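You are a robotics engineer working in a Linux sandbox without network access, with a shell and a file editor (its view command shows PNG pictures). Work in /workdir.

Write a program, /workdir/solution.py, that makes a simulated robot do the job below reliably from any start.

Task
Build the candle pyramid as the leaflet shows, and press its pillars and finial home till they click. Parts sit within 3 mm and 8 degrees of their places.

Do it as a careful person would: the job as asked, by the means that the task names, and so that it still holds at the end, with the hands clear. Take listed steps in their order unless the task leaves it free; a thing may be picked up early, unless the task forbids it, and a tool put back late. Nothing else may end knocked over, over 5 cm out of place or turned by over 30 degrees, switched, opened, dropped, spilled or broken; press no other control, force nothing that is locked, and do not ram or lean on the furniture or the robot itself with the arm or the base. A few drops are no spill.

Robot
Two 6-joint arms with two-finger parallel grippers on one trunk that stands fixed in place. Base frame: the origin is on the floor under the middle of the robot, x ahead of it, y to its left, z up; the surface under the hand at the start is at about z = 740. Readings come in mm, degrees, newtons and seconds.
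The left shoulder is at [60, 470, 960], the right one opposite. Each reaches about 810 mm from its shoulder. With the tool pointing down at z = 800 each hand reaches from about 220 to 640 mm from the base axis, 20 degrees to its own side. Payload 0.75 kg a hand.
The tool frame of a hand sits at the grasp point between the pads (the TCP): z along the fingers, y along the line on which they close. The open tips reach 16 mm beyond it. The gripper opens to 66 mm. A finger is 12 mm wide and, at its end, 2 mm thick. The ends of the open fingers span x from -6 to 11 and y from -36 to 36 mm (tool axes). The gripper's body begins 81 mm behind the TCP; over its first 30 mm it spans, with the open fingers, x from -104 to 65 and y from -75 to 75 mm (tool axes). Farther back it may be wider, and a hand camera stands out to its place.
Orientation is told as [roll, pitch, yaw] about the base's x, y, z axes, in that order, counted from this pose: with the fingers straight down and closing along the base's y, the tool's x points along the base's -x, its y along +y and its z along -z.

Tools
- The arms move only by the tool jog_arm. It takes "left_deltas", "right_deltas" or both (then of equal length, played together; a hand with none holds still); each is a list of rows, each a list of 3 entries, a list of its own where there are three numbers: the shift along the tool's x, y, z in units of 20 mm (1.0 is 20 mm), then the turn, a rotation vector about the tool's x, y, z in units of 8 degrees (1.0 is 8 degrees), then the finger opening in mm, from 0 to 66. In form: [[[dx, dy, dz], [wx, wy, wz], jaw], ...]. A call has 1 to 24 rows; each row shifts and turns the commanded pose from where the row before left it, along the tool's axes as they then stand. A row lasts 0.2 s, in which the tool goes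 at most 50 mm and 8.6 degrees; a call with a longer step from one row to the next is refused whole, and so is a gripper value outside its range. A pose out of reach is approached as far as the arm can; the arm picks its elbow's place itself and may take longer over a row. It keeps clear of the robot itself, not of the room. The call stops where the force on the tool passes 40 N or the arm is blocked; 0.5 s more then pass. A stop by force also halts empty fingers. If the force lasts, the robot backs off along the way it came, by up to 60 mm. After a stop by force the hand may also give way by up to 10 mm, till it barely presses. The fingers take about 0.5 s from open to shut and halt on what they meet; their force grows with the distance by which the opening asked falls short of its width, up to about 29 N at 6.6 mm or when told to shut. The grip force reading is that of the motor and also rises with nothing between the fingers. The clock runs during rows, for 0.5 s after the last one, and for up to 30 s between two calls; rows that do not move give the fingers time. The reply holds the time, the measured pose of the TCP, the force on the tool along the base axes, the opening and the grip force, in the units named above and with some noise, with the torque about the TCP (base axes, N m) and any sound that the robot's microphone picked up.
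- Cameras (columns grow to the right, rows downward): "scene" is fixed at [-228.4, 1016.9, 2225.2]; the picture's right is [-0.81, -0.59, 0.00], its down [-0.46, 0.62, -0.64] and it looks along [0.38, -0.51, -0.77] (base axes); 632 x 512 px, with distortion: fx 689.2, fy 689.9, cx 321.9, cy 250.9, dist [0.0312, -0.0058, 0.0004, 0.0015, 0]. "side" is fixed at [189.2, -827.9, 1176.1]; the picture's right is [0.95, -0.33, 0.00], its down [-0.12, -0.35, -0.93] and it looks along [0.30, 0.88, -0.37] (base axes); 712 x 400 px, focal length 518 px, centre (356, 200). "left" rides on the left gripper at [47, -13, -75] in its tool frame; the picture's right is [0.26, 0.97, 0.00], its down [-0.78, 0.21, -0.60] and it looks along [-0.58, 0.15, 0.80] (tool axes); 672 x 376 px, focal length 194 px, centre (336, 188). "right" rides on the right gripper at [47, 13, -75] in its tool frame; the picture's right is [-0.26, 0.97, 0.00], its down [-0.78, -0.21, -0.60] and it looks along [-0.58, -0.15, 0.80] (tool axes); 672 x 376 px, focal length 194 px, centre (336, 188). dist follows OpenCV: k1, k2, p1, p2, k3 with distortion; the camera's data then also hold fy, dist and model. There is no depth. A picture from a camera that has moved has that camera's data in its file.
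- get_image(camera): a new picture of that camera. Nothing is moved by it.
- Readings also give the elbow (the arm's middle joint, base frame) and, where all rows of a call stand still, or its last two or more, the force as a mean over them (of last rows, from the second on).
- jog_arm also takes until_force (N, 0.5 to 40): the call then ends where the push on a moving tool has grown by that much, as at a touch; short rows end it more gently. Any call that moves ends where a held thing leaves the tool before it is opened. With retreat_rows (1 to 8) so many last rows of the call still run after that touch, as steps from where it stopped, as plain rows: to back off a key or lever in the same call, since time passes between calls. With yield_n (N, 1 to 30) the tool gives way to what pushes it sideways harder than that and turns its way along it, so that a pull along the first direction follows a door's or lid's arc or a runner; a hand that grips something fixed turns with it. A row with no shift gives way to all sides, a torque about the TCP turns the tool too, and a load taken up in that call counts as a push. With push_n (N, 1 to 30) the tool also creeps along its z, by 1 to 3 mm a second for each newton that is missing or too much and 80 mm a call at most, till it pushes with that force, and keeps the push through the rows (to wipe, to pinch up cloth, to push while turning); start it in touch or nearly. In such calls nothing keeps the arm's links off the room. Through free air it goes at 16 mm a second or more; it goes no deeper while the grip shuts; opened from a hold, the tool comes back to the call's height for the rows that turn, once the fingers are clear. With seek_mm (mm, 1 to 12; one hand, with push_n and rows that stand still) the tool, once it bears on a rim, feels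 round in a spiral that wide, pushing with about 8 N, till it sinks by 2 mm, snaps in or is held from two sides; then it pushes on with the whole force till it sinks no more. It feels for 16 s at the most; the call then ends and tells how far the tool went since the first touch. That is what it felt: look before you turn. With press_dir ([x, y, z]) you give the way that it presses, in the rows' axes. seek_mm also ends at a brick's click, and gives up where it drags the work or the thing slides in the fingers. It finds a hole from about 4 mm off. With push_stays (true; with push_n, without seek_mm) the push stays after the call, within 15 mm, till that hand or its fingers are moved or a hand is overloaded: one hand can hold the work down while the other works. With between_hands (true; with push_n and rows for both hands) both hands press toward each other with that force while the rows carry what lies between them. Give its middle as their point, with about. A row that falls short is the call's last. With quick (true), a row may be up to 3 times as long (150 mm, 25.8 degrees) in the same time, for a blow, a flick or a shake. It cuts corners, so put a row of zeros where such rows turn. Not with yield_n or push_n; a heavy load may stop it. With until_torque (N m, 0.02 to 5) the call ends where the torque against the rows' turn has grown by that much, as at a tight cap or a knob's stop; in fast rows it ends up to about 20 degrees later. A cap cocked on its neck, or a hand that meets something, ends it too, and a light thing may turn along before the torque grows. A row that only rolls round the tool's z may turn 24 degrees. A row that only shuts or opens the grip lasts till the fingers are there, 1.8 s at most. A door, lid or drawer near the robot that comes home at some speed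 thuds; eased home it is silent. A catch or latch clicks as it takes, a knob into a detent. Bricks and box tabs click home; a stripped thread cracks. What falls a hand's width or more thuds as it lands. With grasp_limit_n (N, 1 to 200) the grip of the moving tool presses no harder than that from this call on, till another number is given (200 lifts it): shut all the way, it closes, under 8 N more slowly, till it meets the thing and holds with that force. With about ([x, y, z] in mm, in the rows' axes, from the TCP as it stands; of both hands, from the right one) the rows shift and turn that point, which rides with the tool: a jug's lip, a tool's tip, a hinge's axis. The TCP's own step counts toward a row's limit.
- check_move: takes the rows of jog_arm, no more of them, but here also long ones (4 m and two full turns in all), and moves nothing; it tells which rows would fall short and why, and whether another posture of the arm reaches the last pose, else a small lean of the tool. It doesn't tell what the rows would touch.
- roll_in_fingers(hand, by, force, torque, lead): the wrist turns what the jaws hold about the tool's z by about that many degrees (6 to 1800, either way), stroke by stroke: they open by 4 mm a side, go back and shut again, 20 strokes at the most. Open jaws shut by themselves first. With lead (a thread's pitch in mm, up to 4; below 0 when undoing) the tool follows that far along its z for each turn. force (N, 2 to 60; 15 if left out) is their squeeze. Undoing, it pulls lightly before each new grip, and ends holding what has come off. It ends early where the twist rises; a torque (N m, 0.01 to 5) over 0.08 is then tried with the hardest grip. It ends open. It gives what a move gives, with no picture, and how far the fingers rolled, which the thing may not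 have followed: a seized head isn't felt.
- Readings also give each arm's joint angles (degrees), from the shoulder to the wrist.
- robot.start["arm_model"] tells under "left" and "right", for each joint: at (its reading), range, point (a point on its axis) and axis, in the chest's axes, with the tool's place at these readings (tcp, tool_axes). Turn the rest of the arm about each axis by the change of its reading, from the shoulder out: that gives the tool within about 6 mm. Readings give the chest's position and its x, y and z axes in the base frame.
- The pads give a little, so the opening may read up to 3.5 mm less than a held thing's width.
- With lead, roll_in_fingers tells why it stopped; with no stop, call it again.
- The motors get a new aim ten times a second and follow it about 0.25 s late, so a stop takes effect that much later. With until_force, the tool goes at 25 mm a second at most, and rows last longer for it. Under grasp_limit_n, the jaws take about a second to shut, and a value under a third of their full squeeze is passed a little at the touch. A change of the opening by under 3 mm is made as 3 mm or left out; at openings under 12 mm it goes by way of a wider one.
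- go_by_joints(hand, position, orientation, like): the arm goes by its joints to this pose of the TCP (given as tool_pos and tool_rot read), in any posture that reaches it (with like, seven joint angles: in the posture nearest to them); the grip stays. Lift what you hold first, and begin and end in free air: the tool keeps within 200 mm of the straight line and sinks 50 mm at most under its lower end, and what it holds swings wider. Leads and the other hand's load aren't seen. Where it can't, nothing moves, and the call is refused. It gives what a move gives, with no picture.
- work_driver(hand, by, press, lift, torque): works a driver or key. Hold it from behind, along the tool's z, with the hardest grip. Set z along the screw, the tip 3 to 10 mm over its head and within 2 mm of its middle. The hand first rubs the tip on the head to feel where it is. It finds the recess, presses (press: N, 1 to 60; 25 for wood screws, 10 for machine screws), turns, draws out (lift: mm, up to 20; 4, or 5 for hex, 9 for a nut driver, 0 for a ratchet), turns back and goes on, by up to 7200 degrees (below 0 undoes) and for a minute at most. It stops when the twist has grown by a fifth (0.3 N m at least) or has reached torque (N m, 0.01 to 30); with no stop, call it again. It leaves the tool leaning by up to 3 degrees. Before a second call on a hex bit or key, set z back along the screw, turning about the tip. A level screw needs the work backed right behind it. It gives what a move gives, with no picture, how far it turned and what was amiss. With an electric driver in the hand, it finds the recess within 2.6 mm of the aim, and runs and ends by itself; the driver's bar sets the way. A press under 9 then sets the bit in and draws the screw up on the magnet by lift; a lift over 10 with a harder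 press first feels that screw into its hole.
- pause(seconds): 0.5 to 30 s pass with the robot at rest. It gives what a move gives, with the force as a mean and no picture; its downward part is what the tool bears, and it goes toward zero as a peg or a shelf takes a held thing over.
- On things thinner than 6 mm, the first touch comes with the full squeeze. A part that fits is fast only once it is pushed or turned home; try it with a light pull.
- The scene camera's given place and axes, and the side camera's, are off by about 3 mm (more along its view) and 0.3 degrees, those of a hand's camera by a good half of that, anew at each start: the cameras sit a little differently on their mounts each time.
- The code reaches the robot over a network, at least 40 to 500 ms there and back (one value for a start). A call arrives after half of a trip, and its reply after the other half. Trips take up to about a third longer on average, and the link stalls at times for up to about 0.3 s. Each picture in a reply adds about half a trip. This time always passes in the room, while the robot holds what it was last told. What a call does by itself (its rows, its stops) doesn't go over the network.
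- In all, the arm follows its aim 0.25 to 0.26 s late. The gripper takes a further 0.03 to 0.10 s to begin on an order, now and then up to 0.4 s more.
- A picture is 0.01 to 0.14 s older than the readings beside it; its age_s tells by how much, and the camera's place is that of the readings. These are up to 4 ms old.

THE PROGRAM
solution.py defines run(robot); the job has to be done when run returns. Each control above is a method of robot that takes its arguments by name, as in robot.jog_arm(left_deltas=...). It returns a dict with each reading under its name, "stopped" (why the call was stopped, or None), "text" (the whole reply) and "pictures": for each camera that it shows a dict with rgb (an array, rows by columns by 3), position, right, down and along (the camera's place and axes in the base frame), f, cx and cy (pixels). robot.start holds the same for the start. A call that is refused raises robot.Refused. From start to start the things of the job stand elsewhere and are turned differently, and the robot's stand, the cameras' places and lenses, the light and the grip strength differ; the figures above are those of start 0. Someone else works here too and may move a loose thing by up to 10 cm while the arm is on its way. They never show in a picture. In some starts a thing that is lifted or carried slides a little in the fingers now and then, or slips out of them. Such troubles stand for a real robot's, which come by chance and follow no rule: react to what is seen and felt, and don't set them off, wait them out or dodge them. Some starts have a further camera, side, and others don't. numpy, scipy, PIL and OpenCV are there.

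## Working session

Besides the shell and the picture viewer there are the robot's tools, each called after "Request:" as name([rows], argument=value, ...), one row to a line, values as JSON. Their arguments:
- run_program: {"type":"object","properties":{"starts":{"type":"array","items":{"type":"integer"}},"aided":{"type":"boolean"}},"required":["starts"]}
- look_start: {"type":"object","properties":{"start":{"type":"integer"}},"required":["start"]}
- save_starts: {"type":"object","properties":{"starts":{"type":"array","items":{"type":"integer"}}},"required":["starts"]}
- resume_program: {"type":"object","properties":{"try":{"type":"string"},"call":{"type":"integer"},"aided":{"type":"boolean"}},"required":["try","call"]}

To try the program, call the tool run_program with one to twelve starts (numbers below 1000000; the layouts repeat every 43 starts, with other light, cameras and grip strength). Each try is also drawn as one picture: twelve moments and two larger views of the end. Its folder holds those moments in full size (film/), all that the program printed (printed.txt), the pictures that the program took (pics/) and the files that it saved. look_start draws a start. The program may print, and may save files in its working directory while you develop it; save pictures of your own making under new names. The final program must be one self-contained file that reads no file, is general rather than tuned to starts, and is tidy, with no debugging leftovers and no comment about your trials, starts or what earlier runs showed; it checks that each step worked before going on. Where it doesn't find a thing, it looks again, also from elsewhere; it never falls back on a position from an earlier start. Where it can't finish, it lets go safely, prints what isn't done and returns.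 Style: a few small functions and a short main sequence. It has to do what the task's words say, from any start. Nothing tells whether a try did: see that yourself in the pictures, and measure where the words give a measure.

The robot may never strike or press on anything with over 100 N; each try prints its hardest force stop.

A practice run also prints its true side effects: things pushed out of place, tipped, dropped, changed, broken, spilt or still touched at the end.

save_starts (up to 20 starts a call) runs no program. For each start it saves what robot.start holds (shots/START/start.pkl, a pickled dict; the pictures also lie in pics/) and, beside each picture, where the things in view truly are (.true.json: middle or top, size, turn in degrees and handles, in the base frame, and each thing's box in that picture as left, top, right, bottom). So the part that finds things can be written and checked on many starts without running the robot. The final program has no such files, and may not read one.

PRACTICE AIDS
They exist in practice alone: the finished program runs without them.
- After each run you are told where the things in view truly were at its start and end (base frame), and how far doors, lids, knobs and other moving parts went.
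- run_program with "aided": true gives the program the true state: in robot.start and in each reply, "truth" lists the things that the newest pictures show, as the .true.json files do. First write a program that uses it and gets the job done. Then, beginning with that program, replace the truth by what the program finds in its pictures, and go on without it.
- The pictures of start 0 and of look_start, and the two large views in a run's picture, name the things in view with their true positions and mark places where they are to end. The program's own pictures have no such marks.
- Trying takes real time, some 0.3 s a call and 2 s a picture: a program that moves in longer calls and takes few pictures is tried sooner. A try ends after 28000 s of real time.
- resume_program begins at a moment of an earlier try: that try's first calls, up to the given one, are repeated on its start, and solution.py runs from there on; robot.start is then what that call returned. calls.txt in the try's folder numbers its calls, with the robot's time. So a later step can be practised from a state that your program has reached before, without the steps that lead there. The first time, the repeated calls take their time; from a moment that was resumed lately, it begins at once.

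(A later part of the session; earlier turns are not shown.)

```bash
cd /workdir; cat src/p9_skills.py | sed -n 1,420p
```

```text
# ---------------------------------------------------------------- picking and placing

IN_HAND = (0.8, 0.3, 0.8, 1.2, 2.5, 1.2)
PLAY = {"base": (1.2, 1.2, 0, 0, 0, 0.8), "turntable": (0.2, 0.2, 0.1, 0.5, 0.5, 7), "pillar": (0, 0, 0, 0.3, 0.3, 0),
        "yoke": (0.6, 0.6, 0.1, 0.3, 0.3, 0.3), "hub": (0.3, 0.3, 0.1, 1, 1, 7), "vane": (0.15, 0.1, 0.15, 1, 0.5, 0.5)}
STANDING = ("turntable", "hub", "yoke", "candle")
SETBACKS = 3
PECKS = [(0, 0), (0, 0), (0, 0), (0, 0), (-1, 0), (0, 1), (0, -1), (1, 0), (-1.8, 0), (0, 0)]
PRESS_FORCES = (8, 14, 20, 25, 30, 34)


def close_in(shop, plan, part):
    """Bring the open fingers round a part under the camera's eye."""
    arm, grip = plan.arm, plan.grip
    arm.work = part
    arm.failures.append(part.T @ grip.T)
    shop.travel(arm, exits(part.T @ grip.T)[0], grip.opening, part)
    for distance in (16, 0):
        view = shop.look(arm)
        log("  near", part.kind, view.scores.get(part), step_between(arm.tool.T, part.T @ grip.T))  #dev
        if distance and shop.turn_round(view, part):
            raise Trouble("it lies the other way round")
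        if not shop.track(view, part) and (distance or pooled(view.scores, [part])[1] < FAINT):
            raise Trouble("it isn't where it was", part)
        arm.grip = grip
        arm.slide(part.T @ grip.T @ shift(0, 0, -distance), 120 if distance else 50)
    for allowed in (1.6, 2.2, 6):
        log("  close", step_between(np.eye(4), inverse(arm.tool.T) @ part.T @ grip.T))  #dev
        if np.linalg.norm(apply(inverse(arm.tool.T), (part.T @ grip.T)[:3, 3]) * (0.8, 1.2, 0.7)) < allowed:
            return
        arm.slide(part.T @ grip.T, 50)
    raise Trouble("the fingers are held up")


def back_off(arm):
    """Open the fingers and draw them back."""
    arm.set_opening(np.clip(arm.width + 5, arm.grip.opening, 66))
    arm.held = arm.grip = None
    arm.slide(exits(arm.tool.T)[0])


def grasp(shop, plan, part):
    """Shut the fingers on a part."""
    arm, grip = plan.arm, plan.grip
    if not arm:
        raise Trouble("no grip would do", part)
    close_in(shop, plan, part)
    arm.setbacks = 0
    arm.set_opening(0)
    log("  width", arm.width, arm.grip.width)  #dev
    if arm.empty or abs(arm.width + 1 - grip.width) > 3.5 * grip.play:
        raise Trouble("the grip missed", part)


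def take_hold(shop, arm, part):
    """Take a grasped part to ride with the hand, centred between the fingers."""
    grip, pads = arm.grip, arm.tool.T @ arm.grip.pads
    aside = (inverse(pads) @ part.T @ grip.T @ grip.pads)[1, 3]
    T = shift(*-aside * pads[:3, 1]) @ part.T @ grip.T @ inverse(grip.held)
    shop.settle(part, arm.tool, T, np.multiply(IN_HAND, grip.play), pads)
    arm.held, part.seat, part.clicked = part, None, False


def came_along(shop, view, stand, point):
    """Whether a view shows a stand to have been lifted at this point, by a part that sticks in it."""
    if pooled(view.scores, [stand])[1] > WELL_BORNE_OUT:
        return False
    hinge = shift(*point) @ turn("z", bearing(stand.middle - point))
    guesses = [Body(stand.kind, shift(0, 0, rise) @ hinge @ turn("y", slope) @ inverse(hinge) @ stand.T)
               for rise, slope in ((0, 0), (30, 0), (30, 6))]
    others = [body for body in shop.bodies if stand not in body.lineage()]
    scores = [fit_alone(guess, shop.placed([view]), others, (8, 5, 3, 1.6, 0.9)) for guess in guesses]
    rise = apply(guesses[np.argmax(scores)].T @ inverse(stand.T), point)[2] - point[2]
    log("  along?", np.round(scores, 2), round(rise, 1))  #dev
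    return max(scores) > BORNE_OUT and rise > 10


def pick(shop, plan, part):
    """Grip a part and lift it."""
    arm, stand, rest = plan.arm, part.parent, part.local
    lift = max(LIFT, ENTRY[part.kind] + 10) if shop.one("base") in part.lineage() else LIFT
    grasp(shop, plan, part)
    take_hold(shop, arm, part)
    start = arm.tool.T
    arm.slide(shift(0, 0, lift) @ start, 90, free=False)
    view = watch(shop, arm)
    if stand and (came_along(shop, view, stand, (stand.T @ rest)[:3, 3])
                  or not shop.track(view, stand) and pooled(view.scores, shop.family(stand))[1] < 0.12):
        arm.slide(start, 40, free=False)
        shop.settle(part, stand, stand.T @ rest, np.multiply(NUDGE, 0.3))
        arm.held = None
        raise Trouble("its stand came along", part)
    arm.failures.clear()


def give_up_hold(arm, reason):
    """Stop the step; the held part has to be laid down and gripped anew."""
    arm.setbacks = SETBACKS
    raise Trouble(reason)


def watch(shop, arm, target=None):
    """Look at the held part and at what it is going onto; follow it if it has slid in the fingers."""
    part, pads = arm.held, arm.tool.T @ arm.grip.pads
    shop.belief.loosen(part, np.multiply(IN_HAND, 0.2), pads)
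    before = part.local  #dev
    view = shop.look(arm)
    if arm.empty:
        raise Trouble("it slipped out of the fingers")
    if not (shop.track(view, part) or find_in_hand(shop, view, arm) or not target or watch_across(shop, arm)):
        give_up_hold(arm, "it has shifted in the fingers")
    if target and target.kind == "hub" and view.scores.get(target, (0,))[0] < 2 * SEEN:
        give_up_hold(arm, "it hides the hub")
    log("  held", view.scores.get(part), step_between(before @ shift(*part.shape.middle), part.local @ shift(*part.shape.middle)), arm.width, view.scores.get(target))  #dev
    if target and not shop.track(view, target):
        raise Trouble(f"the {target.kind} isn't where it was", target)
    return view


def watch_across(shop, arm):
    """Let the other hand's camera tell how far the held part is from this hand's camera; returns whether it saw it."""
    part, pads = arm.held, arm.tool.T @ arm.grip.pads
    shop.belief.loosen(part, IN_HAND, pads)
    before = inverse(shop.one("base").T) @ part.T  #dev
    with contextlib.suppress(Trouble):
        view = shop.look_across(arm, part.T[:3, 3] + 5 * UP)
        if view:
            seen = shop.track(view, part) or find_in_hand(shop, view, arm)
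            d = step_between(shop.one("base").T @ before, part.T); sight = unit((part.T[:3, 3] - arm.camera.T[:3, 3]) * [1, 1, 0]); M = np.array([sight, np.cross(UP, sight), UP])  #dev
            log("  ACROSS", part.kind, view.scores.get(part), M @ d[:3], M @ d[3:])  #dev
            return seen
    return False


def find_in_hand(shop, view, arm):
    """Find a held part again that has slid or swung far in the fingers."""
    part, pads = arm.held, arm.tool.T @ arm.grip.pads
    swings = [turn("y", angle) for angle in (0, 20, -20, 45, -45)] + [turn("x", angle) for angle in (20, -20)]
    for drop, swing in itertools.product((0, 8, 16), swings):
        T = shift(0, 0, -drop) @ pads @ swing @ inverse(pads) @ part.T
        if shop.try_moved(view, part, inverse(part.T) @ T, SLIP, pads):
            return True
    return False


def hand_over(shop, giver):
    """Let the other hand take a roughly held vane, by its root if it can then put it in; returns that hand."""
    part, taker = giver.held, shop.other(giver)
    hold = giver.grip.but(held=inverse(part.local))

    def onward():
        return plan_onward(taker, part, seat_poses(shop, "vane"), shop.obstacles(part), hold)
    turn_rotor(shop, lambda: onward().cost)
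    if (plan := onward()).cost > AWKWARD:
        plan = plan_relay(taker, hold)
    log("  onward", taker.side, round(plan.cost, 2), plan.arm and (plan.grip.width, (plan.grip.T @ plan.grip.pads)[:3, 3], plan.grip.T[:3, 2], hands_apart(hold, plan.grip)))  #dev
    meeting = plan_meeting(giver, taker, plan.grip, shop.obstacles(part)) if plan.cost < AWKWARD + 2 else None
    if meeting is None:
        give_up_hold(giver, "the hands can't meet")
    shop.travel(giver, meeting @ hold.held)
    watch(shop, giver)
    shop.belief.loosen(giver.tool, (3, 3, 3, 1, 1, 1))
    grasp(shop, plan, part)
    take_hold(shop, taker, part)
    shop.belief.loosen(part, np.multiply(IN_HAND, 1.5), taker.tool.T @ plan.grip.pads)
    taker.failures.clear()
    giver.held = None
    back_off(giver)
    view = shop.look(giver)
    shop.track(view, part)
    log("  given", view.scores.get(part))  #dev
    watch(shop, taker)
    return taker


def plan_carry(shop, arm, places, height):
    """The cost of bringing the held part down from this height to the place that suits the hold best, and its pose there."""
    part = arm.held
    visits = Visits(arm, arm.grip.but(T=inverse(part.local)), part, equal_poses(part, places), height)
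    return visits.best(shop.obstacles(part))


def carry(shop, arm, places, target):
    """Bring the held part over one of some places; returns its index and the part's turn there, or None."""
    part = arm.held
    height = ENTRY[part.kind] + HOVER if target else LIFT
    end = plan_carry(shop, arm, places, height)[1]
    if end is None:
        return None
    k = min(range(len(places)), key=lambda k: np.linalg.norm(places[k][:3, 3] - end[:3, 3]))
    log("  carry", k, arm.joints_for(end @ inverse(part.local)).round())  #dev
    shop.travel(arm, shift(0, 0, height) @ end @ inverse(part.local))
    watch(shop, arm, target)
    return k, inverse(places[k]) @ end


def feel(shop, arm, target, mouth):
    """Use a blocked part's touch on the rim of its mouth to tell how far away its foot is; returns whether it is there."""
    part, belief = arm.held, shop.belief
    unsettle(shop)
    belief.loosen(part, (1.5, 0.3, 1.5, 0.5, 1.5, 0.5), arm.tool.T @ arm.grip.pads)
    belief.loosen(arm.tool, (0.5, 0.5, 0.5, 0.2, 0.2, 0.2))
    before = (inverse(mouth()) @ part.T)[:3, 3]  #dev
    watch(shop, arm, target)
    foot, gap = part.T[:3, 3], (part.T - mouth())[2, 3]
    seen = (inverse(mouth()) @ part.T)[:3, 3]  #dev
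    if -2.5 < gap < 4.5:
        belief.measure((belief.sensitivity(part, foot) - belief.sensitivity(target, foot))[2], -gap, 0.5)
    log("  FELT", part.kind, before, seen, (inverse(mouth()) @ part.T)[:3, 3], inverse(mouth())[:3, :3] @ unit(foot - arm.camera.T[:3, 3]))  #dev
    belief.loosen(arm.tool, (0.5, 0.5, 0.5, 0.2, 0.2, 0.2))
    return -2.5 < gap < 4.5


def thread(shop, arm, target, place, height, last):
    """Get the held part into the mouth of a hole that lies this high over its place, in light pecks.

    A peck goes down in stages, each with the lag that shows a block. Through the last mouth it goes to the bottom.
    """
    part, on_rim = arm.held, True
    stages = [(4, 2.6), (8.5, 3.5)] if height > 12 else [(4, 2.6)]
    stages += [(height + 2.5, 8 if part.kind in PRESS_GRIPS else 6)] * last

    def mouth():
        return place() @ shift(0, 0, height)

    def move(aim, speed=80, free=False):
        """Move the part's foot to this offset from the mouth; returns by how much it misses that."""
        goal = shift(*aim) @ mouth()
        if np.linalg.norm((goal - part.T)[:2, 3]) > 12:
            raise Trouble("its place has moved")
        arm.slide(goal @ inverse(part.local), speed, free)
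        log("  at", aim, step_between(goal, part.T), arm.force)  #dev
        return part.T[:3, 3] - goal[:3, 3]
    for peck, (ahead, across) in enumerate(PECKS):
        sight = unit((part.T[:3, 3] - arm.camera.T[:3, 3]) * [1, 1, 0])
        aim = ahead * sight + across * np.cross(UP, sight)
        for tries, rise in enumerate((8, 4, 3.6, 3.2, 3.2, 3.2)):
            miss = move(aim + UP * rise, free=rise + height > ENTRY[part.kind])
            if miss[2] > 8 and arm.force[2] > 6:
                raise Trouble("something is in the way", target)
            if tries < 2:
                unseen = watch(shop, arm, target).scores.get(target, (0,))[0] < SEEN and target.kind != "spindle"
                if unseen or not tries and (peck > 1 or not on_rim):
                    watch_across(shop, arm)
                miss = (part.T - mouth())[:3, 3] - aim
            if tries and np.linalg.norm(miss[:2]) < 0.45 + 0.1 * tries:
                break
        if all(move(aim - UP * depth, 40)[2] < lag for depth, lag in stages):
            return
        log("  BLOCKED", part.kind, (ahead, across), round((part.T - mouth())[2, 3], 1))  #dev
        on_rim = feel(shop, arm, target, mouth)
    raise Trouble("it doesn't go in")


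def let_go(shop, arm, part):
    """Leave a part where it is taken to be; returns whether it is then seen there."""
    arm.held = None
    back_off(arm)
    view = shop.look(arm)
    seen = shop.track(view, part)
    log("  left", view.scores.get(part), seen)  #dev
    return seen


def unsettle(shop):
    """Allow for the pyramid having been moved a little by a touch."""
    for body in shop.family(shop.one("base")):
        shop.belief.loosen(body, PLAY.get(body.kind, np.zeros(6)))


def holder(shop, part):
    return next((arm for arm in shop.arms if arm.held is part), None)


def set_down(shop, part, *choices):
    """Take a held part to a place on the table from the first list that will do, or else put it down as it is held."""
    arm = holder(shop, part)
    for places in (*choices, places_as_held(shop, part)):
        if chosen := places and carry(shop, arm, places, None):
            break
    else:
        raise Trouble("there is no place to put it down")
    place = places[chosen[0]] @ chosen[1]
    arm.slide(shift(0, 0, 6) @ place @ inverse(part.local), 80)
    arm.slide(shift(0, 0, -3) @ place @ inverse(part.local), 40, free=False)
    if arm.force[2] > 10:
        arm.slide(shift(0, 0, 0.5) @ arm.tool.T, 40, free=False)
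    shop.settle(part, None, part.T, (1, 1, 1, 3, 3, 3), shift(*part.middle))
    if not let_go(shop, arm, part):
        raise Trouble("it didn't stay where it was put", part)


def free_spots(shop, part):
    """A few spots for a part that are well clear of the other things."""
    xy = np.mgrid[300:620:20, -480:481:20].reshape(2, -1).T
    others = np.vstack([apply(body.T, body.shape.skin(8)[0]) for body in shop.bodies if body is not part])
    room = cKDTree(others[others[:, 2] > BOARD_Z + 1, :2]).query(xy)[0] - part.shape.radius
    ways = 0.9 * part.shape.radius * (np.array(list(np.ndindex(3, 3))) - 1)
    floors = [floor_heights(shop.bodies, xy + way) for way in ways]
    room[(np.ptp(floors, axis=0) > 0) | (floors[4] > BOARD_Z) | ~shop.on_table(xy, part.shape.radius + 15)] = -1
    worth = np.minimum(room, 50) + np.minimum(np.linalg.norm(xy - shop.one("base").T[:2, 3], axis=1), 260) / 3
    worth -= np.linalg.norm(xy - part.middle[:2], axis=1) / 15 + np.abs(xy[:, 0] - 420) / 10
    if arm := holder(shop, part):
        worth -= np.maximum(np.linalg.norm(xy - arm.stand.T[:2, 3], axis=1) - 460, 0) / 2
    spots = []
    for _ in range(3):
        k = np.where(room > 4, worth, -np.inf).argmax()
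        spots += [shift(*xy[k], floors[4][k])] if room[k] > 4 else []
        room[np.linalg.norm(xy - xy[k], axis=1) < 90] = -1
    return spots


def resting_places(shop, part):
    """Poses in which a part could be put down and would stay."""
    places = [spot @ T for spot in free_spots(shop, part) for T in resting_poses(part.kind, 45)]
    if part.kind == "vane":
        return [T for T in places if T[2, 1] < -0.95]
    return [T for T in places if (T[2, 2] > 0.99) == (part.kind in STANDING) or part.kind == "finial"]


def places_as_held(shop, part):
    """Poses in which a held part or the fingertips would just touch the table, with the hand pointing down."""
    places = []
    for heading, tilt, roll in itertools.product(range(0, 360, 45), (0, 25), (-35, 0, 35)):
        tool = tool_pose(0, 0, 0, heading, tilt) @ turn("x", roll)
        T = tool @ part.local
        low = min(apply(T, part.shape.vertices)[:, 2].min(), apply(tool, hand_shape(40).vertices)[:, 2].min() - 4)
        places.append(shift(*-apply(T, part.shape.middle)[:2], -low) @ T)
    return [spot @ T for spot in free_spots(shop, part) for T in places]


def obstacles_with(shop, part, *more):
    """All known things but a part, and these further ones."""
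    return Obstacles([body for body in shop.bodies if body is not part] + list(more))


def plan_aside(shop, part, places, *more):
    """The best plan for laying a part in one of some places, by any grip, if these further things stood in the way."""
    return plan_transfer(shop.arms, part, places, obstacles_with(shop, part, *more), ANY_GRIPS[part.kind])


def handy_places(shop, part, seats=None):
    """Ever longer lists of resting places, by the ease of taking a part from there to one of some seats.

    Without seats, what counts is the ease of picking it up beside the pyramid.
    """
    places = resting_places(shop, part)
    obstacles = shop.obstacles(part) if seats else obstacles_with(shop, part, Body("pyramid", shop.one("base").T))
    grips = [grip for grip in passing_grips() if grip.cost < 0.5] if part.kind == "vane" else None
    costs = [plan_transfer(shop.arms, Body(part.kind, T), seats or [T], obstacles, grips).cost for T in places]
    limits = [min(min(costs, default=0) + margin, AWKWARD) for margin in (1.5, 3, AWKWARD)] + [np.inf]
    return [[T for T, cost in zip(places, costs) if cost <= limit] for limit in limits]


def plan_laying(shop, part, choices):
    """A plan for laying a part in a place from the first list for which that is easy, or else just for picking it up."""
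    plans = (plan_aside(shop, part, places) for places in choices if places)
    return next((plan for plan in plans if plan.cost < AWKWARD + 2), None) or plan_aside(shop, part, [part.T])


def lay_handier(shop, part, seats):
    """Lay a part down so that it can better be taken to one of some seats; returns whether there was such a way."""
    choices = handy_places(shop, part, seats)
    plan = plan_laying(shop, part, choices) if choices[-2] else Plan()
    log("  handier", part.kind, [len(places) for places in choices], round(plan.cost, 2), plan.arm and plan.grip.width)  #dev
    if plan.arm:
        pick(shop, plan, part)
        set_down(shop, part, *choices)
    return plan.arm is not None


def stand_up(shop, part):
    """Stand a lying part on its foot, or else lay it handier for that."""
    places = [T for T in resting_places(shop, part) if T[2, 2] > 0.99]
    plan = plan_aside(shop, part, places)
    log("  stand up", round(plan.cost, 2), plan.arm and (plan.arm.side, (plan.grip.T @ plan.grip.pads)[:3, 3], plan.grip.T[:3, 2]))  #dev
    if plan.cost < AWKWARD or not lay_handier(shop, part, places):
        pick(shop, plan, part)
        set_down(shop, part, places)


def hemmed_in(shop, part):
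    """Whether a loose part can be taken now, but hardly once the pyramid stands beside it."""
    base = shop.one("base")
    if part.parent or np.linalg.norm(part.middle - base.middle) > 240:
        return False
    places = resting_places(shop, part)
    now, later = (plan_aside(shop, part, places, *more).cost for more in ([], [Body("pyramid", base.T)]))
    return later > max(now + 2, AWKWARD)


def lay_aside(shop, part):
    """Lay a part somewhere that is well clear of the other things."""
    choices = handy_places(shop, part)
    if not holder(shop, part):
        pick(shop, plan_laying(shop, part, choices), part)
    set_down(shop, part, *choices)


def clear_way(shop, part):
    """Lay aside a thing that keeps the hands from a part; returns whether there was such a thing."""
    loose = [body for body in shop.bodies if body.kind in SEATS and body.seat is None and body is not part]
    for other in sorted(loose, key=lambda body: np.linalg.norm(body.middle - part.middle))[:4]:
        if (plan_transfer(shop.arms, part, [part.T], shop.obstacles(part, other), ANY_GRIPS[part.kind]).arm
                and plan_aside(shop, other, resting_places(shop, other)).arm):
            log("  clear", other.kind)  #dev
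            lay_aside(shop, other)
            return True
    return False


# ---------------------------------------------------------------- the pyramid

HANDY, AWKWARD, TRIES = 4.5, 7.0, 10
SEAT = 15.8
YOKE_TOP = TABLE_Z + SEAT + 124
SEATS = {
    "turntable": ("base", [shift(0, 0, SEAT)]),
    "fir": ("turntable", [shift(0, 0, PLATE) @ FIGURE_SOCKETS[0]]),
    "toadstool": ("turntable", [shift(0, 0, PLATE) @ FIGURE_SOCKETS[1]]),
```

```bash
cd /workdir; cat src/p9_skills.py | sed -n 420,775p
```

```text
    "toadstool": ("turntable", [shift(0, 0, PLATE) @ FIGURE_SOCKETS[1]]),
    "snowman": ("turntable", [shift(0, 0, PLATE) @ FIGURE_SOCKETS[2]]),
    "candle": ("base", [shift(*at, SEAT) for at in CUPS]),
    "pillar": ("base", [shift(*at, SEAT) for at in PILLAR_SOCKETS]),
    "yoke": ("base", [shift(0, 0, SEAT + 114)]),
    "spindle": ("turntable", [shift(0, 0, PLATE)]),
    "hub": ("spindle", [shift(0, 0, 121.7)]),
    "vane": ("hub", [shift(0, 0, 19) @ slot for slot in SLOTS]),
    "finial": ("hub", [shift(0, 0, 19)]),
}


def seat_pose(shop, kind, k):
    """Where a part of this kind belongs, as the things that hold it now stand."""
    parent, seats = SEATS[kind]
    T = shop.one(parent).T @ seats[k]
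    if kind == "yoke":
        a, b = (apply(pillar.T, UP * 114) for pillar in sorted(shop.all("pillar"), key=lambda pillar: pillar.seat))
        return shift(*(a + b) / 2) @ turn("z", bearing(a - b))
    if kind == "spindle":
        axis = apply(shop.one("yoke").T, UP * 5) - T[:3, 3]
        return pose(T[:3, 3], Rotation.align_vectors([axis], [T[:3, 2]])[0].as_matrix() @ T[:3, :3])
    return T


def carrier(shop, kind):
    """The thing with which a seated part of this kind moves."""
    return shop.one("yoke" if kind == "spindle" else SEATS[kind][0])


def free_seats(shop, kind):
    return [k for k in range(len(SEATS[kind][1])) if all(part.seat != k for part in shop.all(kind))]


def sits(shop, part, k):
    """Whether a part is where it belongs."""
    x, y, z = apply(inverse(seat_pose(shop, part.kind, k)), part.T[:3, 3])
    tilt = angle_between(seat_pose(shop, part.kind, k)[:3, 2], part.T[:3, 2])
    math.hypot(x, y) < 12 and log("SITS", part.kind, np.array([x, y, z, tilt]))  #dev
    return math.hypot(x, y) < 4.5 and -6 < z < (5 if part.kind in PRESS_GRIPS else 2.5) and tilt < 6.5


def seat_poses(shop, kind):
    return [seat_pose(shop, kind, k) for k in free_seats(shop, kind)]


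def best_plan(shop, parts):
    """The part that is best taken to a free seat next, and the plan for it."""
    seats = seat_poses(shop, parts[0].kind)
    plans = [(part, plan_transfer(shop.arms, part, seats, shop.obstacles(part))) for part in parts]
    return min(plans, key=lambda option: option[1].cost)


def spin_rotor(shop, angle):
    """Turn the rotor by one of its vanes, with a free hand; returns whether there was a way."""
    hub = shop.one("hub")
    vanes = [vane for vane in shop.all("vane") if vane.seat is not None]
    arms, spin = [arm for arm in shop.arms if not arm.held], hub.T @ turn("z", angle) @ inverse(hub.T)
    obstacles = shop.obstacles(*vanes, *(arm.held for arm in shop.arms))
    plans = [(vane, plan_transfer(arms, vane, [spin @ vane.T], obstacles, ROOT_GRIPS)) for vane in vanes]
    vane, plan = min(plans, key=lambda option: option[1].cost, default=(None, Plan()))
    log("  rotor", angle, plan.cost)  #dev
    if arm := plan.arm:
        close_in(shop, plan, vane)
        arm.set_opening(plan.grip.width + 4)
        arc = [hub.T @ turn("z", share * angle) @ vane.local @ plan.grip.T for share in np.linspace(0, 1, 9)[1:]]
        arm.follow([arm.joints_for(T) for T in arc], 40, free=False)
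        hub.local = hub.local @ turn("z", angle)
        unsettle(shop)
        back_off(arm)
        shop.track(shop.look(arm), vane)
    return arm is not None


def turn_rotor(shop, cost, most=AWKWARD - 1):
    """Turn the rotor if the next step, whose cost this tells, is awkward and would then cost this much at most."""
    for _ in range(4):
        now, costs = cost(), {}
        for angle in (30, -30, 60, -60, 90, -90, 120, -120, 150, -150, 180) if now > AWKWARD else ():
            if abs(angle) / 60 < min(costs.values(), default=np.inf) - 2:
                with turned_by(shop.one("hub"), angle):
                    if (then := cost()) < min(now - 1.5, most):
                        costs[angle] = then + abs(angle) / 60
        now > AWKWARD and log("  turns", round(now, 1), {k: round(v, 1) for k, v in costs.items()})  #dev
        steps = dict.fromkeys(float(np.clip(angle, -60, 60)) for angle in sorted(costs, key=costs.get))
        if not any(spin_rotor(shop, step) for step in steps):
            return


def plan_passing(shop, vanes, grips):
    """The vane that is best picked up by one of these grips for the other hand to take, and the plan for that."""
    def sequel(grip):
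        return 0.0 if grip in passing_grips() else min(1 + plan_relay(None, grip).cost / 2, 5)
    plans = [(vane, plan_transfer(shop.arms, vane, [vane.T], shop.obstacles(vane), grips, sequel)) for vane in vanes]
    vane, plan = min(plans, key=lambda option: option[1].cost, default=(None, Plan()))
    log("PASS", len(grips), round(plan.cost, 2), plan.arm and (plan.arm.side, plan.grip.width, (plan.grip.T @ plan.grip.pads)[:3, 3], (vane.T @ plan.grip.T)[:3, 2], plan.grip.play))  #dev
    return vane, plan


def plan_vane(shop, vanes):
    """The vane that is best picked up next, to be put in or passed on, and the plan for that; the rotor may be turned for it.

    Vanes that are easily passed on go first, while there is a choice of slots for the other hand.
    """
    passed, passing = plan_passing(shop, [vane for vane in vanes if not vane.parent], passing_grips())
    if passing.cost < HANDY:
        if plan_onward(shop.other(passing.arm), passed, seat_poses(shop, "vane"), shop.obstacles(passed)).cost < HANDY:
            return passed, passing
    turn_rotor(shop, lambda: best_plan(shop, vanes)[1].cost)
    vane, plan = best_plan(shop, vanes)
    log("PLAN vane", plan.arm and plan.arm.side, round(plan.cost, 2), *([(plan.grip.T @ plan.grip.pads)[:3, 3], plan.grip.T[:3, 2], plan.arm.joints_for(vane.T @ plan.grip.T).round()] if plan.arm else []))  #dev
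    if plan.cost < AWKWARD + 1:
        return vane, plan
    return min((passed, passing), plan_passing(shop, vanes, [grip.but(rough=True) for grip in ANY_GRIPS["vane"]]),
               key=lambda option: option[1].cost)


def take_next(shop, parts):
    """Pick up one of these like parts, or else make one handier to take; returns whether there was a way."""
    kind = parts[0].kind
    if kind == "finial" and parts[0].T[2, 2] < 0.9:
        stand_up(shop, parts[0])
        return True
    part, plan = (plan_vane if kind == "vane" else best_plan)(shop, parts)
    kind == "vane" or log("PLAN", kind, plan.arm and plan.arm.side, round(plan.cost, 2), *([(plan.grip.T @ plan.grip.pads)[:3, 3], plan.grip.T[:3, 2], plan.arm.joints_for(part.T @ plan.grip.T).round()] if plan.arm else []))  #dev
    if kind != "vane" and plan.cost > AWKWARD and any(lay_handier(shop, other, seat_poses(shop, kind)) for other in parts):
        return True
    if plan.arm:
        pick(shop, plan, part)
    return plan.arm is not None


def ready_vane(shop, arm):
    """Pass a held vane between the hands and turn the rotor till it can be put in; returns the hand that then holds it."""
    for _ in range(3):
        if arm.grip.rough and arm.setbacks < SETBACKS:
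            arm = hand_over(shop, arm)
    if not arm.grip.rough and arm.setbacks < SETBACKS:
        turn_rotor(shop, lambda: plan_carry(shop, arm, seat_poses(shop, "vane"), ENTRY["vane"] + HOVER)[0], AWKWARD + 2)
    return arm


def put_in(shop, arm):
    """Put the held part into a free seat, or else lay it down."""
    part, entry = arm.held, ENTRY[arm.held.kind]
    target, free = shop.one(SEATS[part.kind][0]), free_seats(shop, part.kind)
    if part.kind == "vane":
        arm = ready_vane(shop, arm)
    chosen = not arm.grip.rough and arm.setbacks < SETBACKS and carry(shop, arm, seat_poses(shop, part.kind), target)
    if not chosen:
        return lay_aside(shop, part)
    k, spin = free[chosen[0]], chosen[1]

    def place():
        return seat_pose(shop, part.kind, k) @ spin
    if part.kind == "spindle":
        thread(shop, arm, shop.one("yoke"), place, entry, last=False)
    thread(shop, arm, target, place, 19.5 if part.kind == "spindle" else entry, last=True)
    proud = 1.5 * (part.kind in PRESS_GRIPS and not part.clicked)
    lean = 0.4 if part.kind in ("spindle", "yoke") else 1.5
    shop.settle(part, carrier(shop, part.kind), place() @ shift(0, 0, proud),
                (0.4, 0.4, 1 + proud / 2, lean, lean, lean), place() @ shift(0, 0, entry))
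    unsettle(shop)
    if not let_go(shop, arm, part):
        raise Trouble("it didn't stay in its place", part)
    if not sits(shop, part, k):
        raise Trouble("it doesn't sit right")
    part.seat = k


def fit_part(shop, parts):
    """Put one of these like parts into its place, unless it is there already."""
    if not any(arm.held for arm in shop.arms):
        for part, k in itertools.product(parts, free_seats(shop, parts[0].kind)):
            if sits(shop, part, k):
                shop.settle(part, carrier(shop, part.kind), part.T, np.multiply(ROUGHLY, 0.4)).seat = k
                return
        if not (take_next(shop, parts) or clear_way(shop, parts[0])):
            raise Trouble("no grip would do", parts[0])
    for arm in [arm for arm in shop.arms if arm.held]:
        if arm.held in parts:
            put_in(shop, arm)
        else:
            lay_aside(shop, arm.held)


def press_home(shop, part):
    """Press a pillar down by its shoulders, or the finial by its point between the fingertips, till it clicks."""
    plan = plan_transfer(shop.arms, part, [part.T], shop.obstacles(part), PRESS_GRIPS[part.kind])
    log("PRESS", part.kind, plan.arm and plan.arm.side, round(plan.cost, 2), *([plan.grip.T[:3, 2], plan.arm.joints_for(part.T @ plan.grip.T).round()] if plan.arm else []))  #dev
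    if not plan.arm:
        raise Trouble("no grip would do")
    arm = plan.arm
    close_in(shop, plan, part)
    shop.belief.loosen(part, (0.4, 0.4, 2, 1, 1, 0))
    unsettle(shop)
    below = shift(0, 0, -10) @ arm.tool.T
    if part.kind == "pillar":
        arm.set_opening(0)
    else:
        arm.slide(below, 40, free=False)
    log("  width", arm.width, arm.tool.T[2, 3] - below[2, 3])  #dev
    if not arm.empty and arm.tool.T[2, 3] > below[2, 3] + 1:
        arm.push_down(PRESS_FORCES, 9)
    back_off(arm)
    shop.track(shop.look(arm), part)
    sits(shop, part, part.seat)  #dev
    if not part.clicked:
        raise Trouble("it didn't click")


def base_spot(shop):
    """A place for the base that both arms reach well, and to which it can be slid clear of the other things."""
    xy = np.mgrid[330:600:6, -120:140:6].reshape(2, -1).T
    xy = xy[shop.on_table(xy, 102)]
    ways = np.linspace(xy, shop.one("base").T[:2, 3], 8, endpoint=False)
    cost = sum((np.maximum(np.linalg.norm(xy - SHOULDERS[side][:2], axis=1) - easy, 0) / 50) ** 2
               for side, easy in (("left", 520), ("right", 560)))
    for body in shop.bodies:
        if body.kind != "base" and not holder(shop, body):
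            gaps = cKDTree(apply(body.T, body.shape.skin(8)[0])[:, :2]).query(ways)[0] - 98
            cost += 10 * np.maximum(10 - gaps.min(0), 0) + (body.kind not in SUPPORTS) * np.maximum(60 - gaps[0], 0) / 20
    return xy[cost.argmin()]


def place_base(shop, base):
    """Slide the base, which is too heavy to lift at arm's length, to where both arms can build on it."""
    spot = base_spot(shop)
    if np.linalg.norm(base.T[:2, 3] - spot) > 20 or abs(bearing(base.T[:3, 0]) % 180 - 135) > 25:
        places = [shift(*spot, TABLE_Z) @ turn("z", yaw) for yaw in (-45, -37, -53)]
        plan = plan_transfer(shop.arms, base, places, shop.obstacles(base))
        grasp(shop, plan, base)
        arm, hold = plan.arm, inverse(base.T) @ plan.arm.tool.T
        end = min(equal_poses(base, places), key=lambda T: strain(arm.joints_for(T @ hold)))
        log("  slide", arm.side, step_between(base.T, end), arm.joints_for(end @ hold).round())  #dev
        try:
            arm.slide(shift(0, 0, 4) @ end @ hold, 80, free=False)
        finally:
            shop.settle(base, None, laid_flat(arm.tool.T @ inverse(hold)), np.multiply(FLAT, (0.3, 0.3, 1, 1, 1, 2)))
        log("  slid", step_between(end @ hold, arm.tool.T), arm.force)  #dev
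        if not let_go(shop, arm, base):
            raise Trouble("it didn't stay where it was put", base)
    base.seat = 0


def next_step(shop):
    """The first step of the leaflet that isn't done: its name, a function and what that works on."""
    base = shop.one("base")
    if len(shop.family(base)) == 1:
        if base.seat is None:
            return "the base", place_base, base
        for part in shop.all("vane") + shop.all("finial") if not holder(shop, shop.one("turntable")) else ():
            if holder(shop, part) or hemmed_in(shop, part):
                return "making room for the pyramid", lay_aside, part
    for kind in SEATS:
        if kind in DEV.get("skip", ()):  #dev
            continue  #dev
        loose = [part for part in shop.all(kind) if part.seat is None]
        for part in shop.all(kind):
            if kind in PRESS_GRIPS and part.seat is not None and not part.clicked:
                return f"the click of {kind} {len(shop.all(kind)) - len(loose)}", press_home, part
        if loose:
            return f"{kind} {len(shop.all(kind)) - len(loose) + 1}", fit_part, loose
    return None


def recover(shop, suspect):
    """Get the hands clear after some trouble, and look for what may have got lost."""
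    suspects = [suspect] if suspect and not holder(shop, suspect) else []
    for arm in sorted(shop.arms, key=lambda arm: arm.held is not None):
        with contextlib.suppress(Trouble):
            if arm.held and arm.empty:
                suspects.append(arm.held)
                shop.lose(arm.held)
                arm.held = None
            if arm.held:
                arm.setbacks += 1
                threaded = arm.held.kind == "spindle" and np.linalg.norm((arm.held.T - shop.one("base").T)[:2, 3]) < 20
                arm.slide(shift(0, 0, max(25, threaded * (YOKE_TOP + 12 - arm.held.T[2, 3]))) @ arm.tool.T, 80, free=False)
            elif arm.grip:
                back_off(arm)
    for body in suspects:
        shop.look_again(body)


def build(shop):
    """Work through the leaflet; returns the name of the step that couldn't be done, if any."""
    tries = collections.Counter()
    while step := next_step(shop):
        name, action, subject = step
        tries[name] += 0.5
        dev_step(shop, name)  #dev
        if tries[name] > TRIES or not shop.find_missing():
            return name
        try:
            action(shop, subject)
        except Trouble as trouble:
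            log("TROUBLE", name, trouble)  #dev
            tries[name] += 0.5
            recover(shop, trouble.suspect)
    return None


def inspect(shop):
    """Look at the pyramid from all round; returns the parts that aren't seen in their places."""
    parts = [body for body in shop.things if body.kind in SEATS and body.seat is not None]
    shares = collections.defaultdict(list)
    for view in shop.look_at(shop.one("base").T[:3, 3] + UP * 110, 210, shop.arms):
        for kind in ("turntable", "hub"):
            shop.track(view, shop.one(kind))
        for part, (count, share) in matches(view, shop.around(view.arm), parts).items():
            shares[part] += [share] if count >= SEEN else []
    log("INSPECT", [(part.kind, np.round(shares[part], 2)) for part in parts])  #dev
    return [part for part in parts if max(shares[part], default=1) < BORNE_OUT or not sits(shop, part, part.seat)]


def mend(shop):
    """Put back small parts that have come out of place; returns what is still amiss, if anything."""
    amiss = inspect(shop)
    if amiss and all(part.kind in ("fir", "toadstool", "snowman", "candle", "vane") for part in amiss):
        for part in amiss:
            part.seat = None
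            shop.look_again(part)
        if undone := build(shop):
            return undone
        amiss = inspect(shop)
    return ", ".join(f"the seat of a {part.kind}" for part in amiss)


def clear_hands(shop):
    """Lay down what is still held, and take the hands away."""
    for arm in shop.arms:
        with contextlib.suppress(Trouble):
            if arm.held:
                lay_aside(shop, arm.held)
        with contextlib.suppress(Trouble):
            if arm.grip:
                back_off(arm)
        with contextlib.suppress(Trouble):
            shop.go(arm, own_side(arm, *PARKED))


def find_things(shop):
    """Survey the table, if need be again from elsewhere; returns whether that worked."""
    for offset in ((0, 0, 0, 0, 0), (-20, 30, 30, 10, 5)):
        with contextlib.suppress(Trouble):
            shop.survey(offset)
            return shop.find_missing()
    return False


def run(robot):
    shop = Workshop(robot)
    undone = build(shop) or mend(shop) if find_things(shop) else "finding all the parts"
    clear_hands(shop)
    print(f"Not done: {undone}, and what comes after." if undone else "The pyramid is built.")
```

```bash
cd /workdir; cat src/p7_plan.py
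```

```text
# ---------------------------------------------------------------- planning grasps and paths

PLATFORM_EDGE, PLATFORM_TOP = 180.0, 840.0
FULL_TURN = range(0, 360, 15)
CLEAR_ENOUGH, BRUSH, HANDS_APART = 12.0, 1.5, 6.0
YOKE_LEVEL = 870.0


@functools.cache
def hand_shape(opening):
    return Shape(SOLIDS["palm"] + copies(SOLIDS["finger"], [shift(0, opening / 2)])
                 + copies(SOLIDS["other finger"], [shift(0, -opening / 2)]))


def coarse_skin(shape):
    return shape.skin(2.5 + 2.5 * (shape.radius // 100))[0]


class Obstacles:
    """The table, the robot's platform and the surfaces of some bodies. What things lie on may be brushed."""

    def __init__(self, bodies):
        skins = [apply(body.T, coarse_skin(body.shape)) - UP * BRUSH * (body.kind in SUPPORTS) for body in bodies]
        self.points = np.vstack([np.zeros((0, 3)), *skins]).T.astype(np.float32, order="C")
        self.supports = [Body(body.kind, body.T) for body in bodies if body.kind in SUPPORTS]

    def distance(self, shape, T):
        """How far a shape at this pose is from the bodies, up to a limit."""
        local = (T[:3, :3].T.astype(np.float32) @ self.points).T - (T[:3, 3] @ T[:3, :3]).astype(np.float32)
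        return shape.gaps(local, 22).min(initial=22)

    def clearance(self, shape, T):
        """How far a shape at this pose is from everything, up to a limit."""
        corners = apply(T, shape.vertices)
        floor = (corners[:, 2] - floor_heights(self.supports, corners[:, :2])).min() + BRUSH
        platform = np.maximum(corners[:, 0] - PLATFORM_EDGE, corners[:, 2] - PLATFORM_TOP).min()
        return min(self.distance(shape, T), floor, platform - 10)


def strain(q):
    """The cost of postures: it grows toward the ends of the joints' ranges and is infinite beyond them."""
    room = np.minimum(q - JOINT_LOW, JOINT_HIGH - q)
    upper, fore = np.radians(q[..., 1]), np.radians(q[..., 1] + q[..., 2])
    reach = UPPER_ARM[0] * np.cos(upper) + UPPER_ARM[2] * np.sin(upper) + FOREARM * np.sin(fore)
    cost = (np.maximum(1 - room / [10, 13, 30, 40, 22, 40], 0) ** 2).sum(-1) * 2 + np.maximum(220 - reach, 0) / 20
    cost += (np.maximum(36 - q[..., 2], 0) / 8) ** 2 + (q[..., 3] / 150) ** 2 + (q[..., 5] / 200) ** 2
    return np.where((room > 0).all(-1) & (reach > 150), cost, np.inf)


def reluctance(arm, tools):
    """The cost of tool poses that are like those at which the arm has lately failed to grip."""
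    return sum(2.5 * (np.linalg.norm((tools - T)[..., :3, :] / (0.6, 0.6, 0.6, 50), axis=(-2, -1)) < 1) for T in arm.failures)


def tightness(clearance):
    """The cost of passing things this closely."""
    return np.inf if clearance < 0.8 else 6 / clearance - 0.5 if clearance < CLEAR_ENOUGH else 0.0


def cheapest(costs, extra, tries):
    """A low cost and its index. The slow extra cost is worked out for the likeliest options only."""
    best = (np.inf, None)
    for tried, k in enumerate(np.argsort(costs)):
        if not costs[k] < best[0] - 0.2 or (tried >= tries and best[1] is not None):
            break
        best = min(best, (costs[k] + extra(k), k), key=lambda option: option[0])
    return best


class Grip:
    """A way to take a part, with the tool's pose in the part's frame as it closes in (T) and once it holds.

    The two differ where the fingers come in rolled against a flat part and turn it as they shut.
    A rough grip is only good for laying a part elsewhere.
    """

    def __init__(self, place, lean, width, cost=0.0, depth=7.0, roll=0, rough=False, spare=14):
        self.pads = shift(3.5, 0, depth)
        self.T, self.held = (place @ turn("x", angle) @ turn("y", 180 - lean) @ inverse(self.pads) for angle in (roll, 0))
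        self.width, self.cost, self.rough = width, cost, rough
        self.play, self.square = 3 if rough else 1 + abs(roll) / 14, not roll
        self.opening = min(round(width + spare), 66)

    def but(self, **changes):
        grip = copy.copy(self)
        vars(grip).update(changes)
        return grip


def round_grips(*holds):
    """Grips from all leans at (height, width, cost) on a round part; the camera should see its foot."""
    return [Grip(shift(0, 0, z), lean, width, cost + abs(lean - 28) / 40, depth)
            for z, width, cost in holds for depth in (7, 12) for lean in range(-64, 69, 4)]


def side_grips(*holds):
    """Rough grips at (height, width) on a round part that lies on its side."""
    return [Grip(shift(0, 0, z), sign * lean, width, abs(lean - 90) / 40, 13, rough=True)
            for z, width in holds for sign in (1, -1) for lean in range(42, 139, 12)]


ROOT_GRIPS = [Grip(shift(x, 0, 12.5), lean, 5, abs(lean - 14) / 25 + x / 20, 9.5, spare=10) for x in (6, 10) for lean in range(-6, 39, 4)]
EDGE_GRIPS = [Grip(shift(x, y, z) @ turn("x", roll + side) @ turn("z", flip), lean, width,
                   abs(lean) / 60 + abs(roll) / 20 + abs(y) / 2 + width / 40, 14, rough=True)
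              for x, z, width in ((15, 9.4, 19), (0, 1.9, 34)) for side, sign in ((90, -1), (-90, 1)) for y in (0, 1.5 * sign)
              for flip in (0, 180) for lean in range(-54, 55, 9) for roll in (-26, -13, 0, 13, 26)]
TAB_GRIPS = [Grip(shift(0, y * side, -9) @ turn("x", -90 * side) @ turn("z", flip), lean, 10, 1 + abs(lean) / 60 + y / 2, 14,
                  rough=True, spare=10)
             for side in (1, -1) for y in (0, 1.5) for flip in (90, -90) for lean in range(-81, 82, 9)]
BLADE_GRIPS = [Grip(BLADE_PITCH @ shift(x, 6 * side) @ turn("x", -90 * side) @ turn("z", flip), lean, 1.6,
                    abs(lean - 10) / 60 + abs(roll) / 25, 10, roll, rough=True, spare=16)
               for x in (50, 66) for side in (1, -1) for flip in (0, 180) for lean in range(-48, 49, 12)
               for roll in (-22, -11, 0, 11, 22)]
END_GRIPS = [Grip(shift(9.5, 0.8, 13.8) @ turn("z", 90 * sign), sign * lean, 29, 3 + abs(lean - 39) / 20, 15.6, spare=10).but(play=1.5)
             for sign in (1, -1) for lean in range(27, 52, 6)]
GRIPS = {
    "base": [Grip(shift(0, 0, 26) @ turn("z", yaw), lean, 21.4, abs(lean - 20) / 40, 11)
             for yaw in range(0, 180, 12) for lean in range(10, 46, 5)],
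    "turntable": round_grips((35, 15.2, 0)),
    "fir": round_grips((34, 18.2, 0), (21, 22, 0.5)),
    "toadstool": round_grips((34, 24, 0.3), (22, 16, 0)),
    "snowman": round_grips((20, 22, 0.2), (36, 16.5, 0.2)),
    "candle": round_grips((52, 13.8, 0), (40, 13.8, 0.3)),
    "pillar": round_grips((103, 15.2, 0)),
    "spindle": round_grips((130, 7.4, 0.3), (114, 14.4, 0)),
    "yoke": [Grip(shift(x, 0, 5.5), lean, 16, abs(lean - 20) / 40, 10) for x in (-22, 22) for lean in range(-44, 45, 4)],
    "hub": round_grips((11, 54.2, 0)),
    "vane": ROOT_GRIPS + END_GRIPS,
    "finial": round_grips((31, 15.6, 0), (17, 10.6, 0.3)),
}
ROUGH_GRIPS = {
    "fir": side_grips((14, 11), (34, 18.2)), "toadstool": side_grips((18, 16), (34, 24)),
    "snowman": side_grips((20, 22), (36, 16.5)), "candle": side_grips((20, 13.8), (45, 13.8)),
    "pillar": side_grips((45, 15), (75, 12)), "spindle": side_grips((80, 5.2), (114, 14.4)),
    "vane": EDGE_GRIPS + TAB_GRIPS + BLADE_GRIPS,
    "finial": side_grips((4, 14.6), (17, 10.6), (31, 15.6)),
}
ANY_GRIPS = {kind: grips + ROUGH_GRIPS.get(kind, []) for kind, grips in GRIPS.items()}
PRESS_GRIPS = {
    "pillar": [Grip(shift(0, 0, 117.5 + abs(lean) / 12), lean, 7.8, abs(lean - 15) / 20, 15.5) for lean in range(-40, 41, 5)],
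    "finial": [Grip(shift(0, 0, 49) @ turn("x", roll), 0, 5, abs(roll) / 15, 15.5, spare=0) for roll in (-20, -14, -8, 8, 14, 20)],
}
TURNS = {"vane": [0], "yoke": [0, 180], "base": [0, 180]}
SYMMETRY = {kind: np.array([turn("z", yaw) for yaw in TURNS.get(kind, FULL_TURN)]) for kind in GRIPS}
ENTRY = {"base": 0, "turntable": 13, "fir": 9, "toadstool": 9, "snowman": 9, "candle": 14, "pillar": 13, "yoke": 11.5,
         "spindle": 102, "hub": 16, "vane": 15, "finial": 9}
BACK_OFF, LIFT, HOVER = 35.0, 34.0, 20.0


def exits(T, lift=LIFT):
    """Where the tool stands before it closes in on a pose, and after it has lifted a part from there."""
    return T @ shift(0, 0, -BACK_OFF), shift(0, 0, lift) @ T


class Visits:
    """The cost for an arm of holding a part by a grip, for several poses of the part."""

    def __init__(self, arm, grip, part, poses, lift):
        self.grip, self.part, self.poses = grip, part, poses
        tools = poses @ grip.T
        self.strains = strain(arm.joints_for(np.array([tools, *exits(tools, lift)]))).max(0) + reluctance(arm, tools)

    def tightness(self, k, obstacles):
        """The cost of reaching the part in between other things, and of lifting it out."""
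        T = self.poses[k] @ self.grip.T
        before, above = exits(T)
        opened, shut = hand_shape(self.grip.opening), hand_shape(round(self.grip.width))
        least = opened.gaps(apply(inverse(self.grip.T), coarse_skin(self.part.shape))).min() + 4
        for shape, stop in ((opened, T), (opened, T @ shift(0, 0, -BACK_OFF / 2)), (opened, before), (shut, above)):
            if least > 0.8:
                least = min(least, obstacles.clearance(shape, stop))
        return tightness(least)

    def best(self, obstacles):
        """The lowest cost, and the part's pose for it."""
        cost, k = cheapest(self.strains, lambda k: self.tightness(k, obstacles), 6)
        return cost, None if k is None else self.poses[k]


def equal_poses(part, poses):
    """All poses in which a part would look the same as in these."""
    if part.kind not in TURNS:
        poses = [T @ turn("z", bearing(T[2])) for T in poses]
    return np.concatenate([T @ SYMMETRY[part.kind] for T in poses])


Plan = collections.namedtuple("Plan", "cost arm grip", defaults=(np.inf, None, None))


def plan_transfer(arms, part, seats, obstacles, grips=None, sequel=lambda grip: 0.0):
    """The best arm and grip for taking a part to one of some seats. A part in a stand must be gripped squarely."""
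    starts, ends, lift = equal_poses(part, [part.T]), equal_poses(part, seats), ENTRY[part.kind] + HOVER
    options = [(arm, grip, Visits(arm, grip, part, starts, LIFT), Visits(arm, grip.but(T=grip.held), part, ends, lift))
               for arm, grip in itertools.product(arms, grips or GRIPS[part.kind]) if grip.square or not part.parent]
    least = [grip.cost + picks.strains.min() + places.strains.min() for _, grip, picks, places in options]
    taken = {}

    def extra(k):
        _, grip, picks, places = options[k]
        cost, taken[k] = picks.best(obstacles)
        return grip.cost + cost + places.best(obstacles)[0] + sequel(grip) - least[k] if np.isfinite(cost) else cost
    cost, k = cheapest(least, extra, 24)
    if k is None:
        return Plan()
    arm, grip = options[k][:2]
    spin = inverse(part.T) @ taken[k]
    return Plan(cost, arm, grip.but(T=spin @ grip.T, held=spin @ grip.held))


def hands_apart(hold, grip):
    """How close a hand that takes a part by a grip comes to one that has this hold on it."""
    points = apply(inverse(grip.T) @ hold.held, coarse_skin(hand_shape(hold.opening)))
    return min(hand_shape(grip.opening).gaps(points + UP * way, 25).min() for way in (0, BACK_OFF / 2, BACK_OFF))


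@functools.cache
def passing_grips():
    """The rough grips on a vane that leave its root free for the other hand."""
    return [grip for grip in TAB_GRIPS + BLADE_GRIPS if all(hands_apart(grip, other) > HANDS_APART for other in ROOT_GRIPS[::5])]


def crowding(hold, grip):
    """The cost of taking a part by a grip from the other hand's hold."""
    return tightness(hands_apart(hold, grip) - HANDS_APART / 2) if hold else 0.0


def plan_onward(arm, part, seats, obstacles, hold=None):
    """The best grip for an arm to bring a vane to one of some seats, if it gets the vane from the other hand."""
    visits = [Visits(arm, grip, part, np.array(seats), ENTRY["vane"] + HOVER) for grip in ROOT_GRIPS]
    cost, k = cheapest([v.grip.cost + v.strains.min() for v in visits],
                       lambda k: visits[k].best(obstacles)[0] - visits[k].strains.min() + crowding(hold, ROOT_GRIPS[k]), 8)
    return Plan() if k is None else Plan(cost, arm, ROOT_GRIPS[k])


def plan_relay(arm, hold):
    """The best grip for an arm to take a vane from the other hand's hold, only to pass it back."""
    grips = [grip for grip in passing_grips() if grip.square]
    costs = [grip.cost + 4 * max(grip.T[0, 2], 0) + max(angle_between(grip.T[:3, 2], hold.held[:3, 2]) - 110, 0) / 15 for grip in grips]
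    cost, k = cheapest(costs, lambda k: 2 * crowding(hold, grips[k]), 30)
    return Plan() if k is None else Plan(cost, arm, grips[k])


def plan_meeting(giver, taker, grip, obstacles):
    """The pose of the giver's part at which the taker can best take it by this grip, or None."""
    part, turns = giver.held, [turn("z", roll) for roll in range(0, 360, 30)]
    spots = [shift(x, y, z) for x in (300, 380, 460) for y in range(-220, 221, 55) for z in (960, 1020)]
    leans = [tool_pose(0, 0, 0, heading, tilt) @ T for heading in FULL_TURN for tilt in (15, 35, 55, 70) for T in turns]
    poses = (np.array(spots)[:, None] @ np.array(leans)).reshape(-1, 4, 4) @ inverse(grip.T)
    hands = [(giver, poses @ inverse(part.local)), (taker, poses @ grip.T)]
    above = cKDTree(obstacles.points[:2, obstacles.points[2] > YOKE_LEVEL].T)
    costs = np.array([2.0 * len(above.query_ball_point(T[:2, 3], 90)[:1]) for T in spots]).repeat(len(leans))
    for arm, tools in hands:
        costs += np.maximum(strain(arm.joints_for(tools)), strain(arm.joints_for(exits(tools)[0])))
        costs += 8 * np.maximum(tools[:, 2, 2] + 0.4, 0) + np.abs(tools[:, 2, 3] - 940) / 100 + reluctance(arm, tools)

    def hindrance(k):
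        shapes = [(part.shape, poses[k])] + [(hand_shape(20), tools[k]) for _, tools in hands]
        return 0.0 if all(obstacles.clearance(*placed) > 20 for placed in shapes) else np.inf
    cost, k = cheapest(costs, hindrance, 1)
    log("  meeting", round(cost, 2), *([poses[k][:3, 3].round()] + [(arm.joints_for(tools[k]).round(), tools[k][:3, 2]) for arm, tools in hands] if k is not None else []))  #dev
    return None if k is None else poses[k]


def raised(arm, q, height):
    """Joints for the tool's pose at q raised by this much, drawn toward the shoulder where it has to be."""
    T = shift(0, 0, height) @ arm.pose_at(q)
    inward = unit((arm.stand.T[:3, 3] - T[:3, 3]) * [1, 1, 0])
    options = [arm.joints_for(shift(*inward * way) @ T) for way in (0, 20, 40, 70, 100, -30)]
    return next((joints for joints in options if np.isfinite(strain(joints))), None)


def hand_clearance(arm, T, obstacles):
    """How far a hand and its load would be from things, with the tool at this pose."""
    gap = obstacles.clearance(hand_shape(round(arm.width if arm.held else arm.opening)), T)
    return min(gap, obstacles.clearance(arm.held.shape, T @ arm.held.local)) if arm.held else gap


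class Way:
    """The way of a hand and its load to a goal. It should keep 20 mm clear of things, less near its ends."""

    def __init__(self, arm, goal, obstacles):
        self.arm, self.goal, self.obstacles = arm, goal, obstacles
        self.ends = [(T[:3, 3], hand_clearance(arm, T, obstacles) - 2) for T in map(arm.pose_at, (arm.q, goal))]

    def slack(self, points):
        """By how much a joint path is clearer of things than it should be."""
        poses, slack = [self.arm.pose_at(q) for q in paced(points, 70, 4)], np.inf
        for k in sorted(range(len(poses)), key=lambda k: k % 4):
            needed = min(20, *(gap + 0.2 * np.linalg.norm(poses[k][:3, 3] - end) for end, gap in self.ends))
            slack = min(slack, hand_clearance(self.arm, poses[k], self.obstacles) - needed)
            if slack < -6:
                break
        return slack

    def over_the_top(self):
        """Paths that rise, cross and come down again, the lowest first."""
        heights = (0, 30, 70, 120, 180, 250)
        starts, goals = ([raised(self.arm, q, height) if height else q for height in heights] for q in (self.arm.q, self.goal))
        for i, j in sorted(itertools.product(range(len(heights)), repeat=2), key=sum):
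            if starts[i] is not None and goals[j] is not None:
                yield [starts[i]][:i] + [goals[j]][:j] + [self.goal]

    def detour(self, slack):
        """A path that is found by branching out at random from both ends, or None."""
        random, trees = np.random.default_rng(0), ([[self.arm.q]], [[self.goal]])
        for k in range(500):
            branch = trees[k % 2][random.integers(len(trees[k % 2]))]
            q = branch[-1] + random.normal(0, (10, 10, 14, 8, 12, 10)) * random.uniform(0.2, 1.2)
            near = min(np.linalg.norm(self.arm.pose_at(q)[:3, 3] - end) for end, _ in self.ends) < 200
            if near and np.isfinite(strain(q)) and self.slack([branch[-1], q]) >= slack:
                trees[k % 2].append(branch + [q])
                for other in sorted(trees[1 - k % 2], key=lambda other: np.linalg.norm(other[-1] - q) + 30 * len(other))[:2]:
                    if self.slack([q, other[-1]]) >= slack:
                        return self.shortened(other + [q] + branch[::-1] if k % 2 else branch + [q] + other[::-1], slack)
        return None

    def shortened(self, points, slack):
        """The waypoints after the first that can't be left out."""
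        k = next((k for k in range(len(points) - 1, 1, -1) if self.slack([points[0], points[k]]) >= slack), 1)
        return [points[k]] + (self.shortened(points[k:], slack) if k < len(points) - 1 else [])

    def path(self):
        """Joint waypoints to the goal, or None."""
        best = (-5.0, None)
        for path in self.over_the_top():
            best = max(best, (self.slack([self.arm.q, *path]), path), key=lambda option: option[0])
            if best[0] >= 0:
                return path
        return self.detour(0) or best[1] or self.detour(-5)
```

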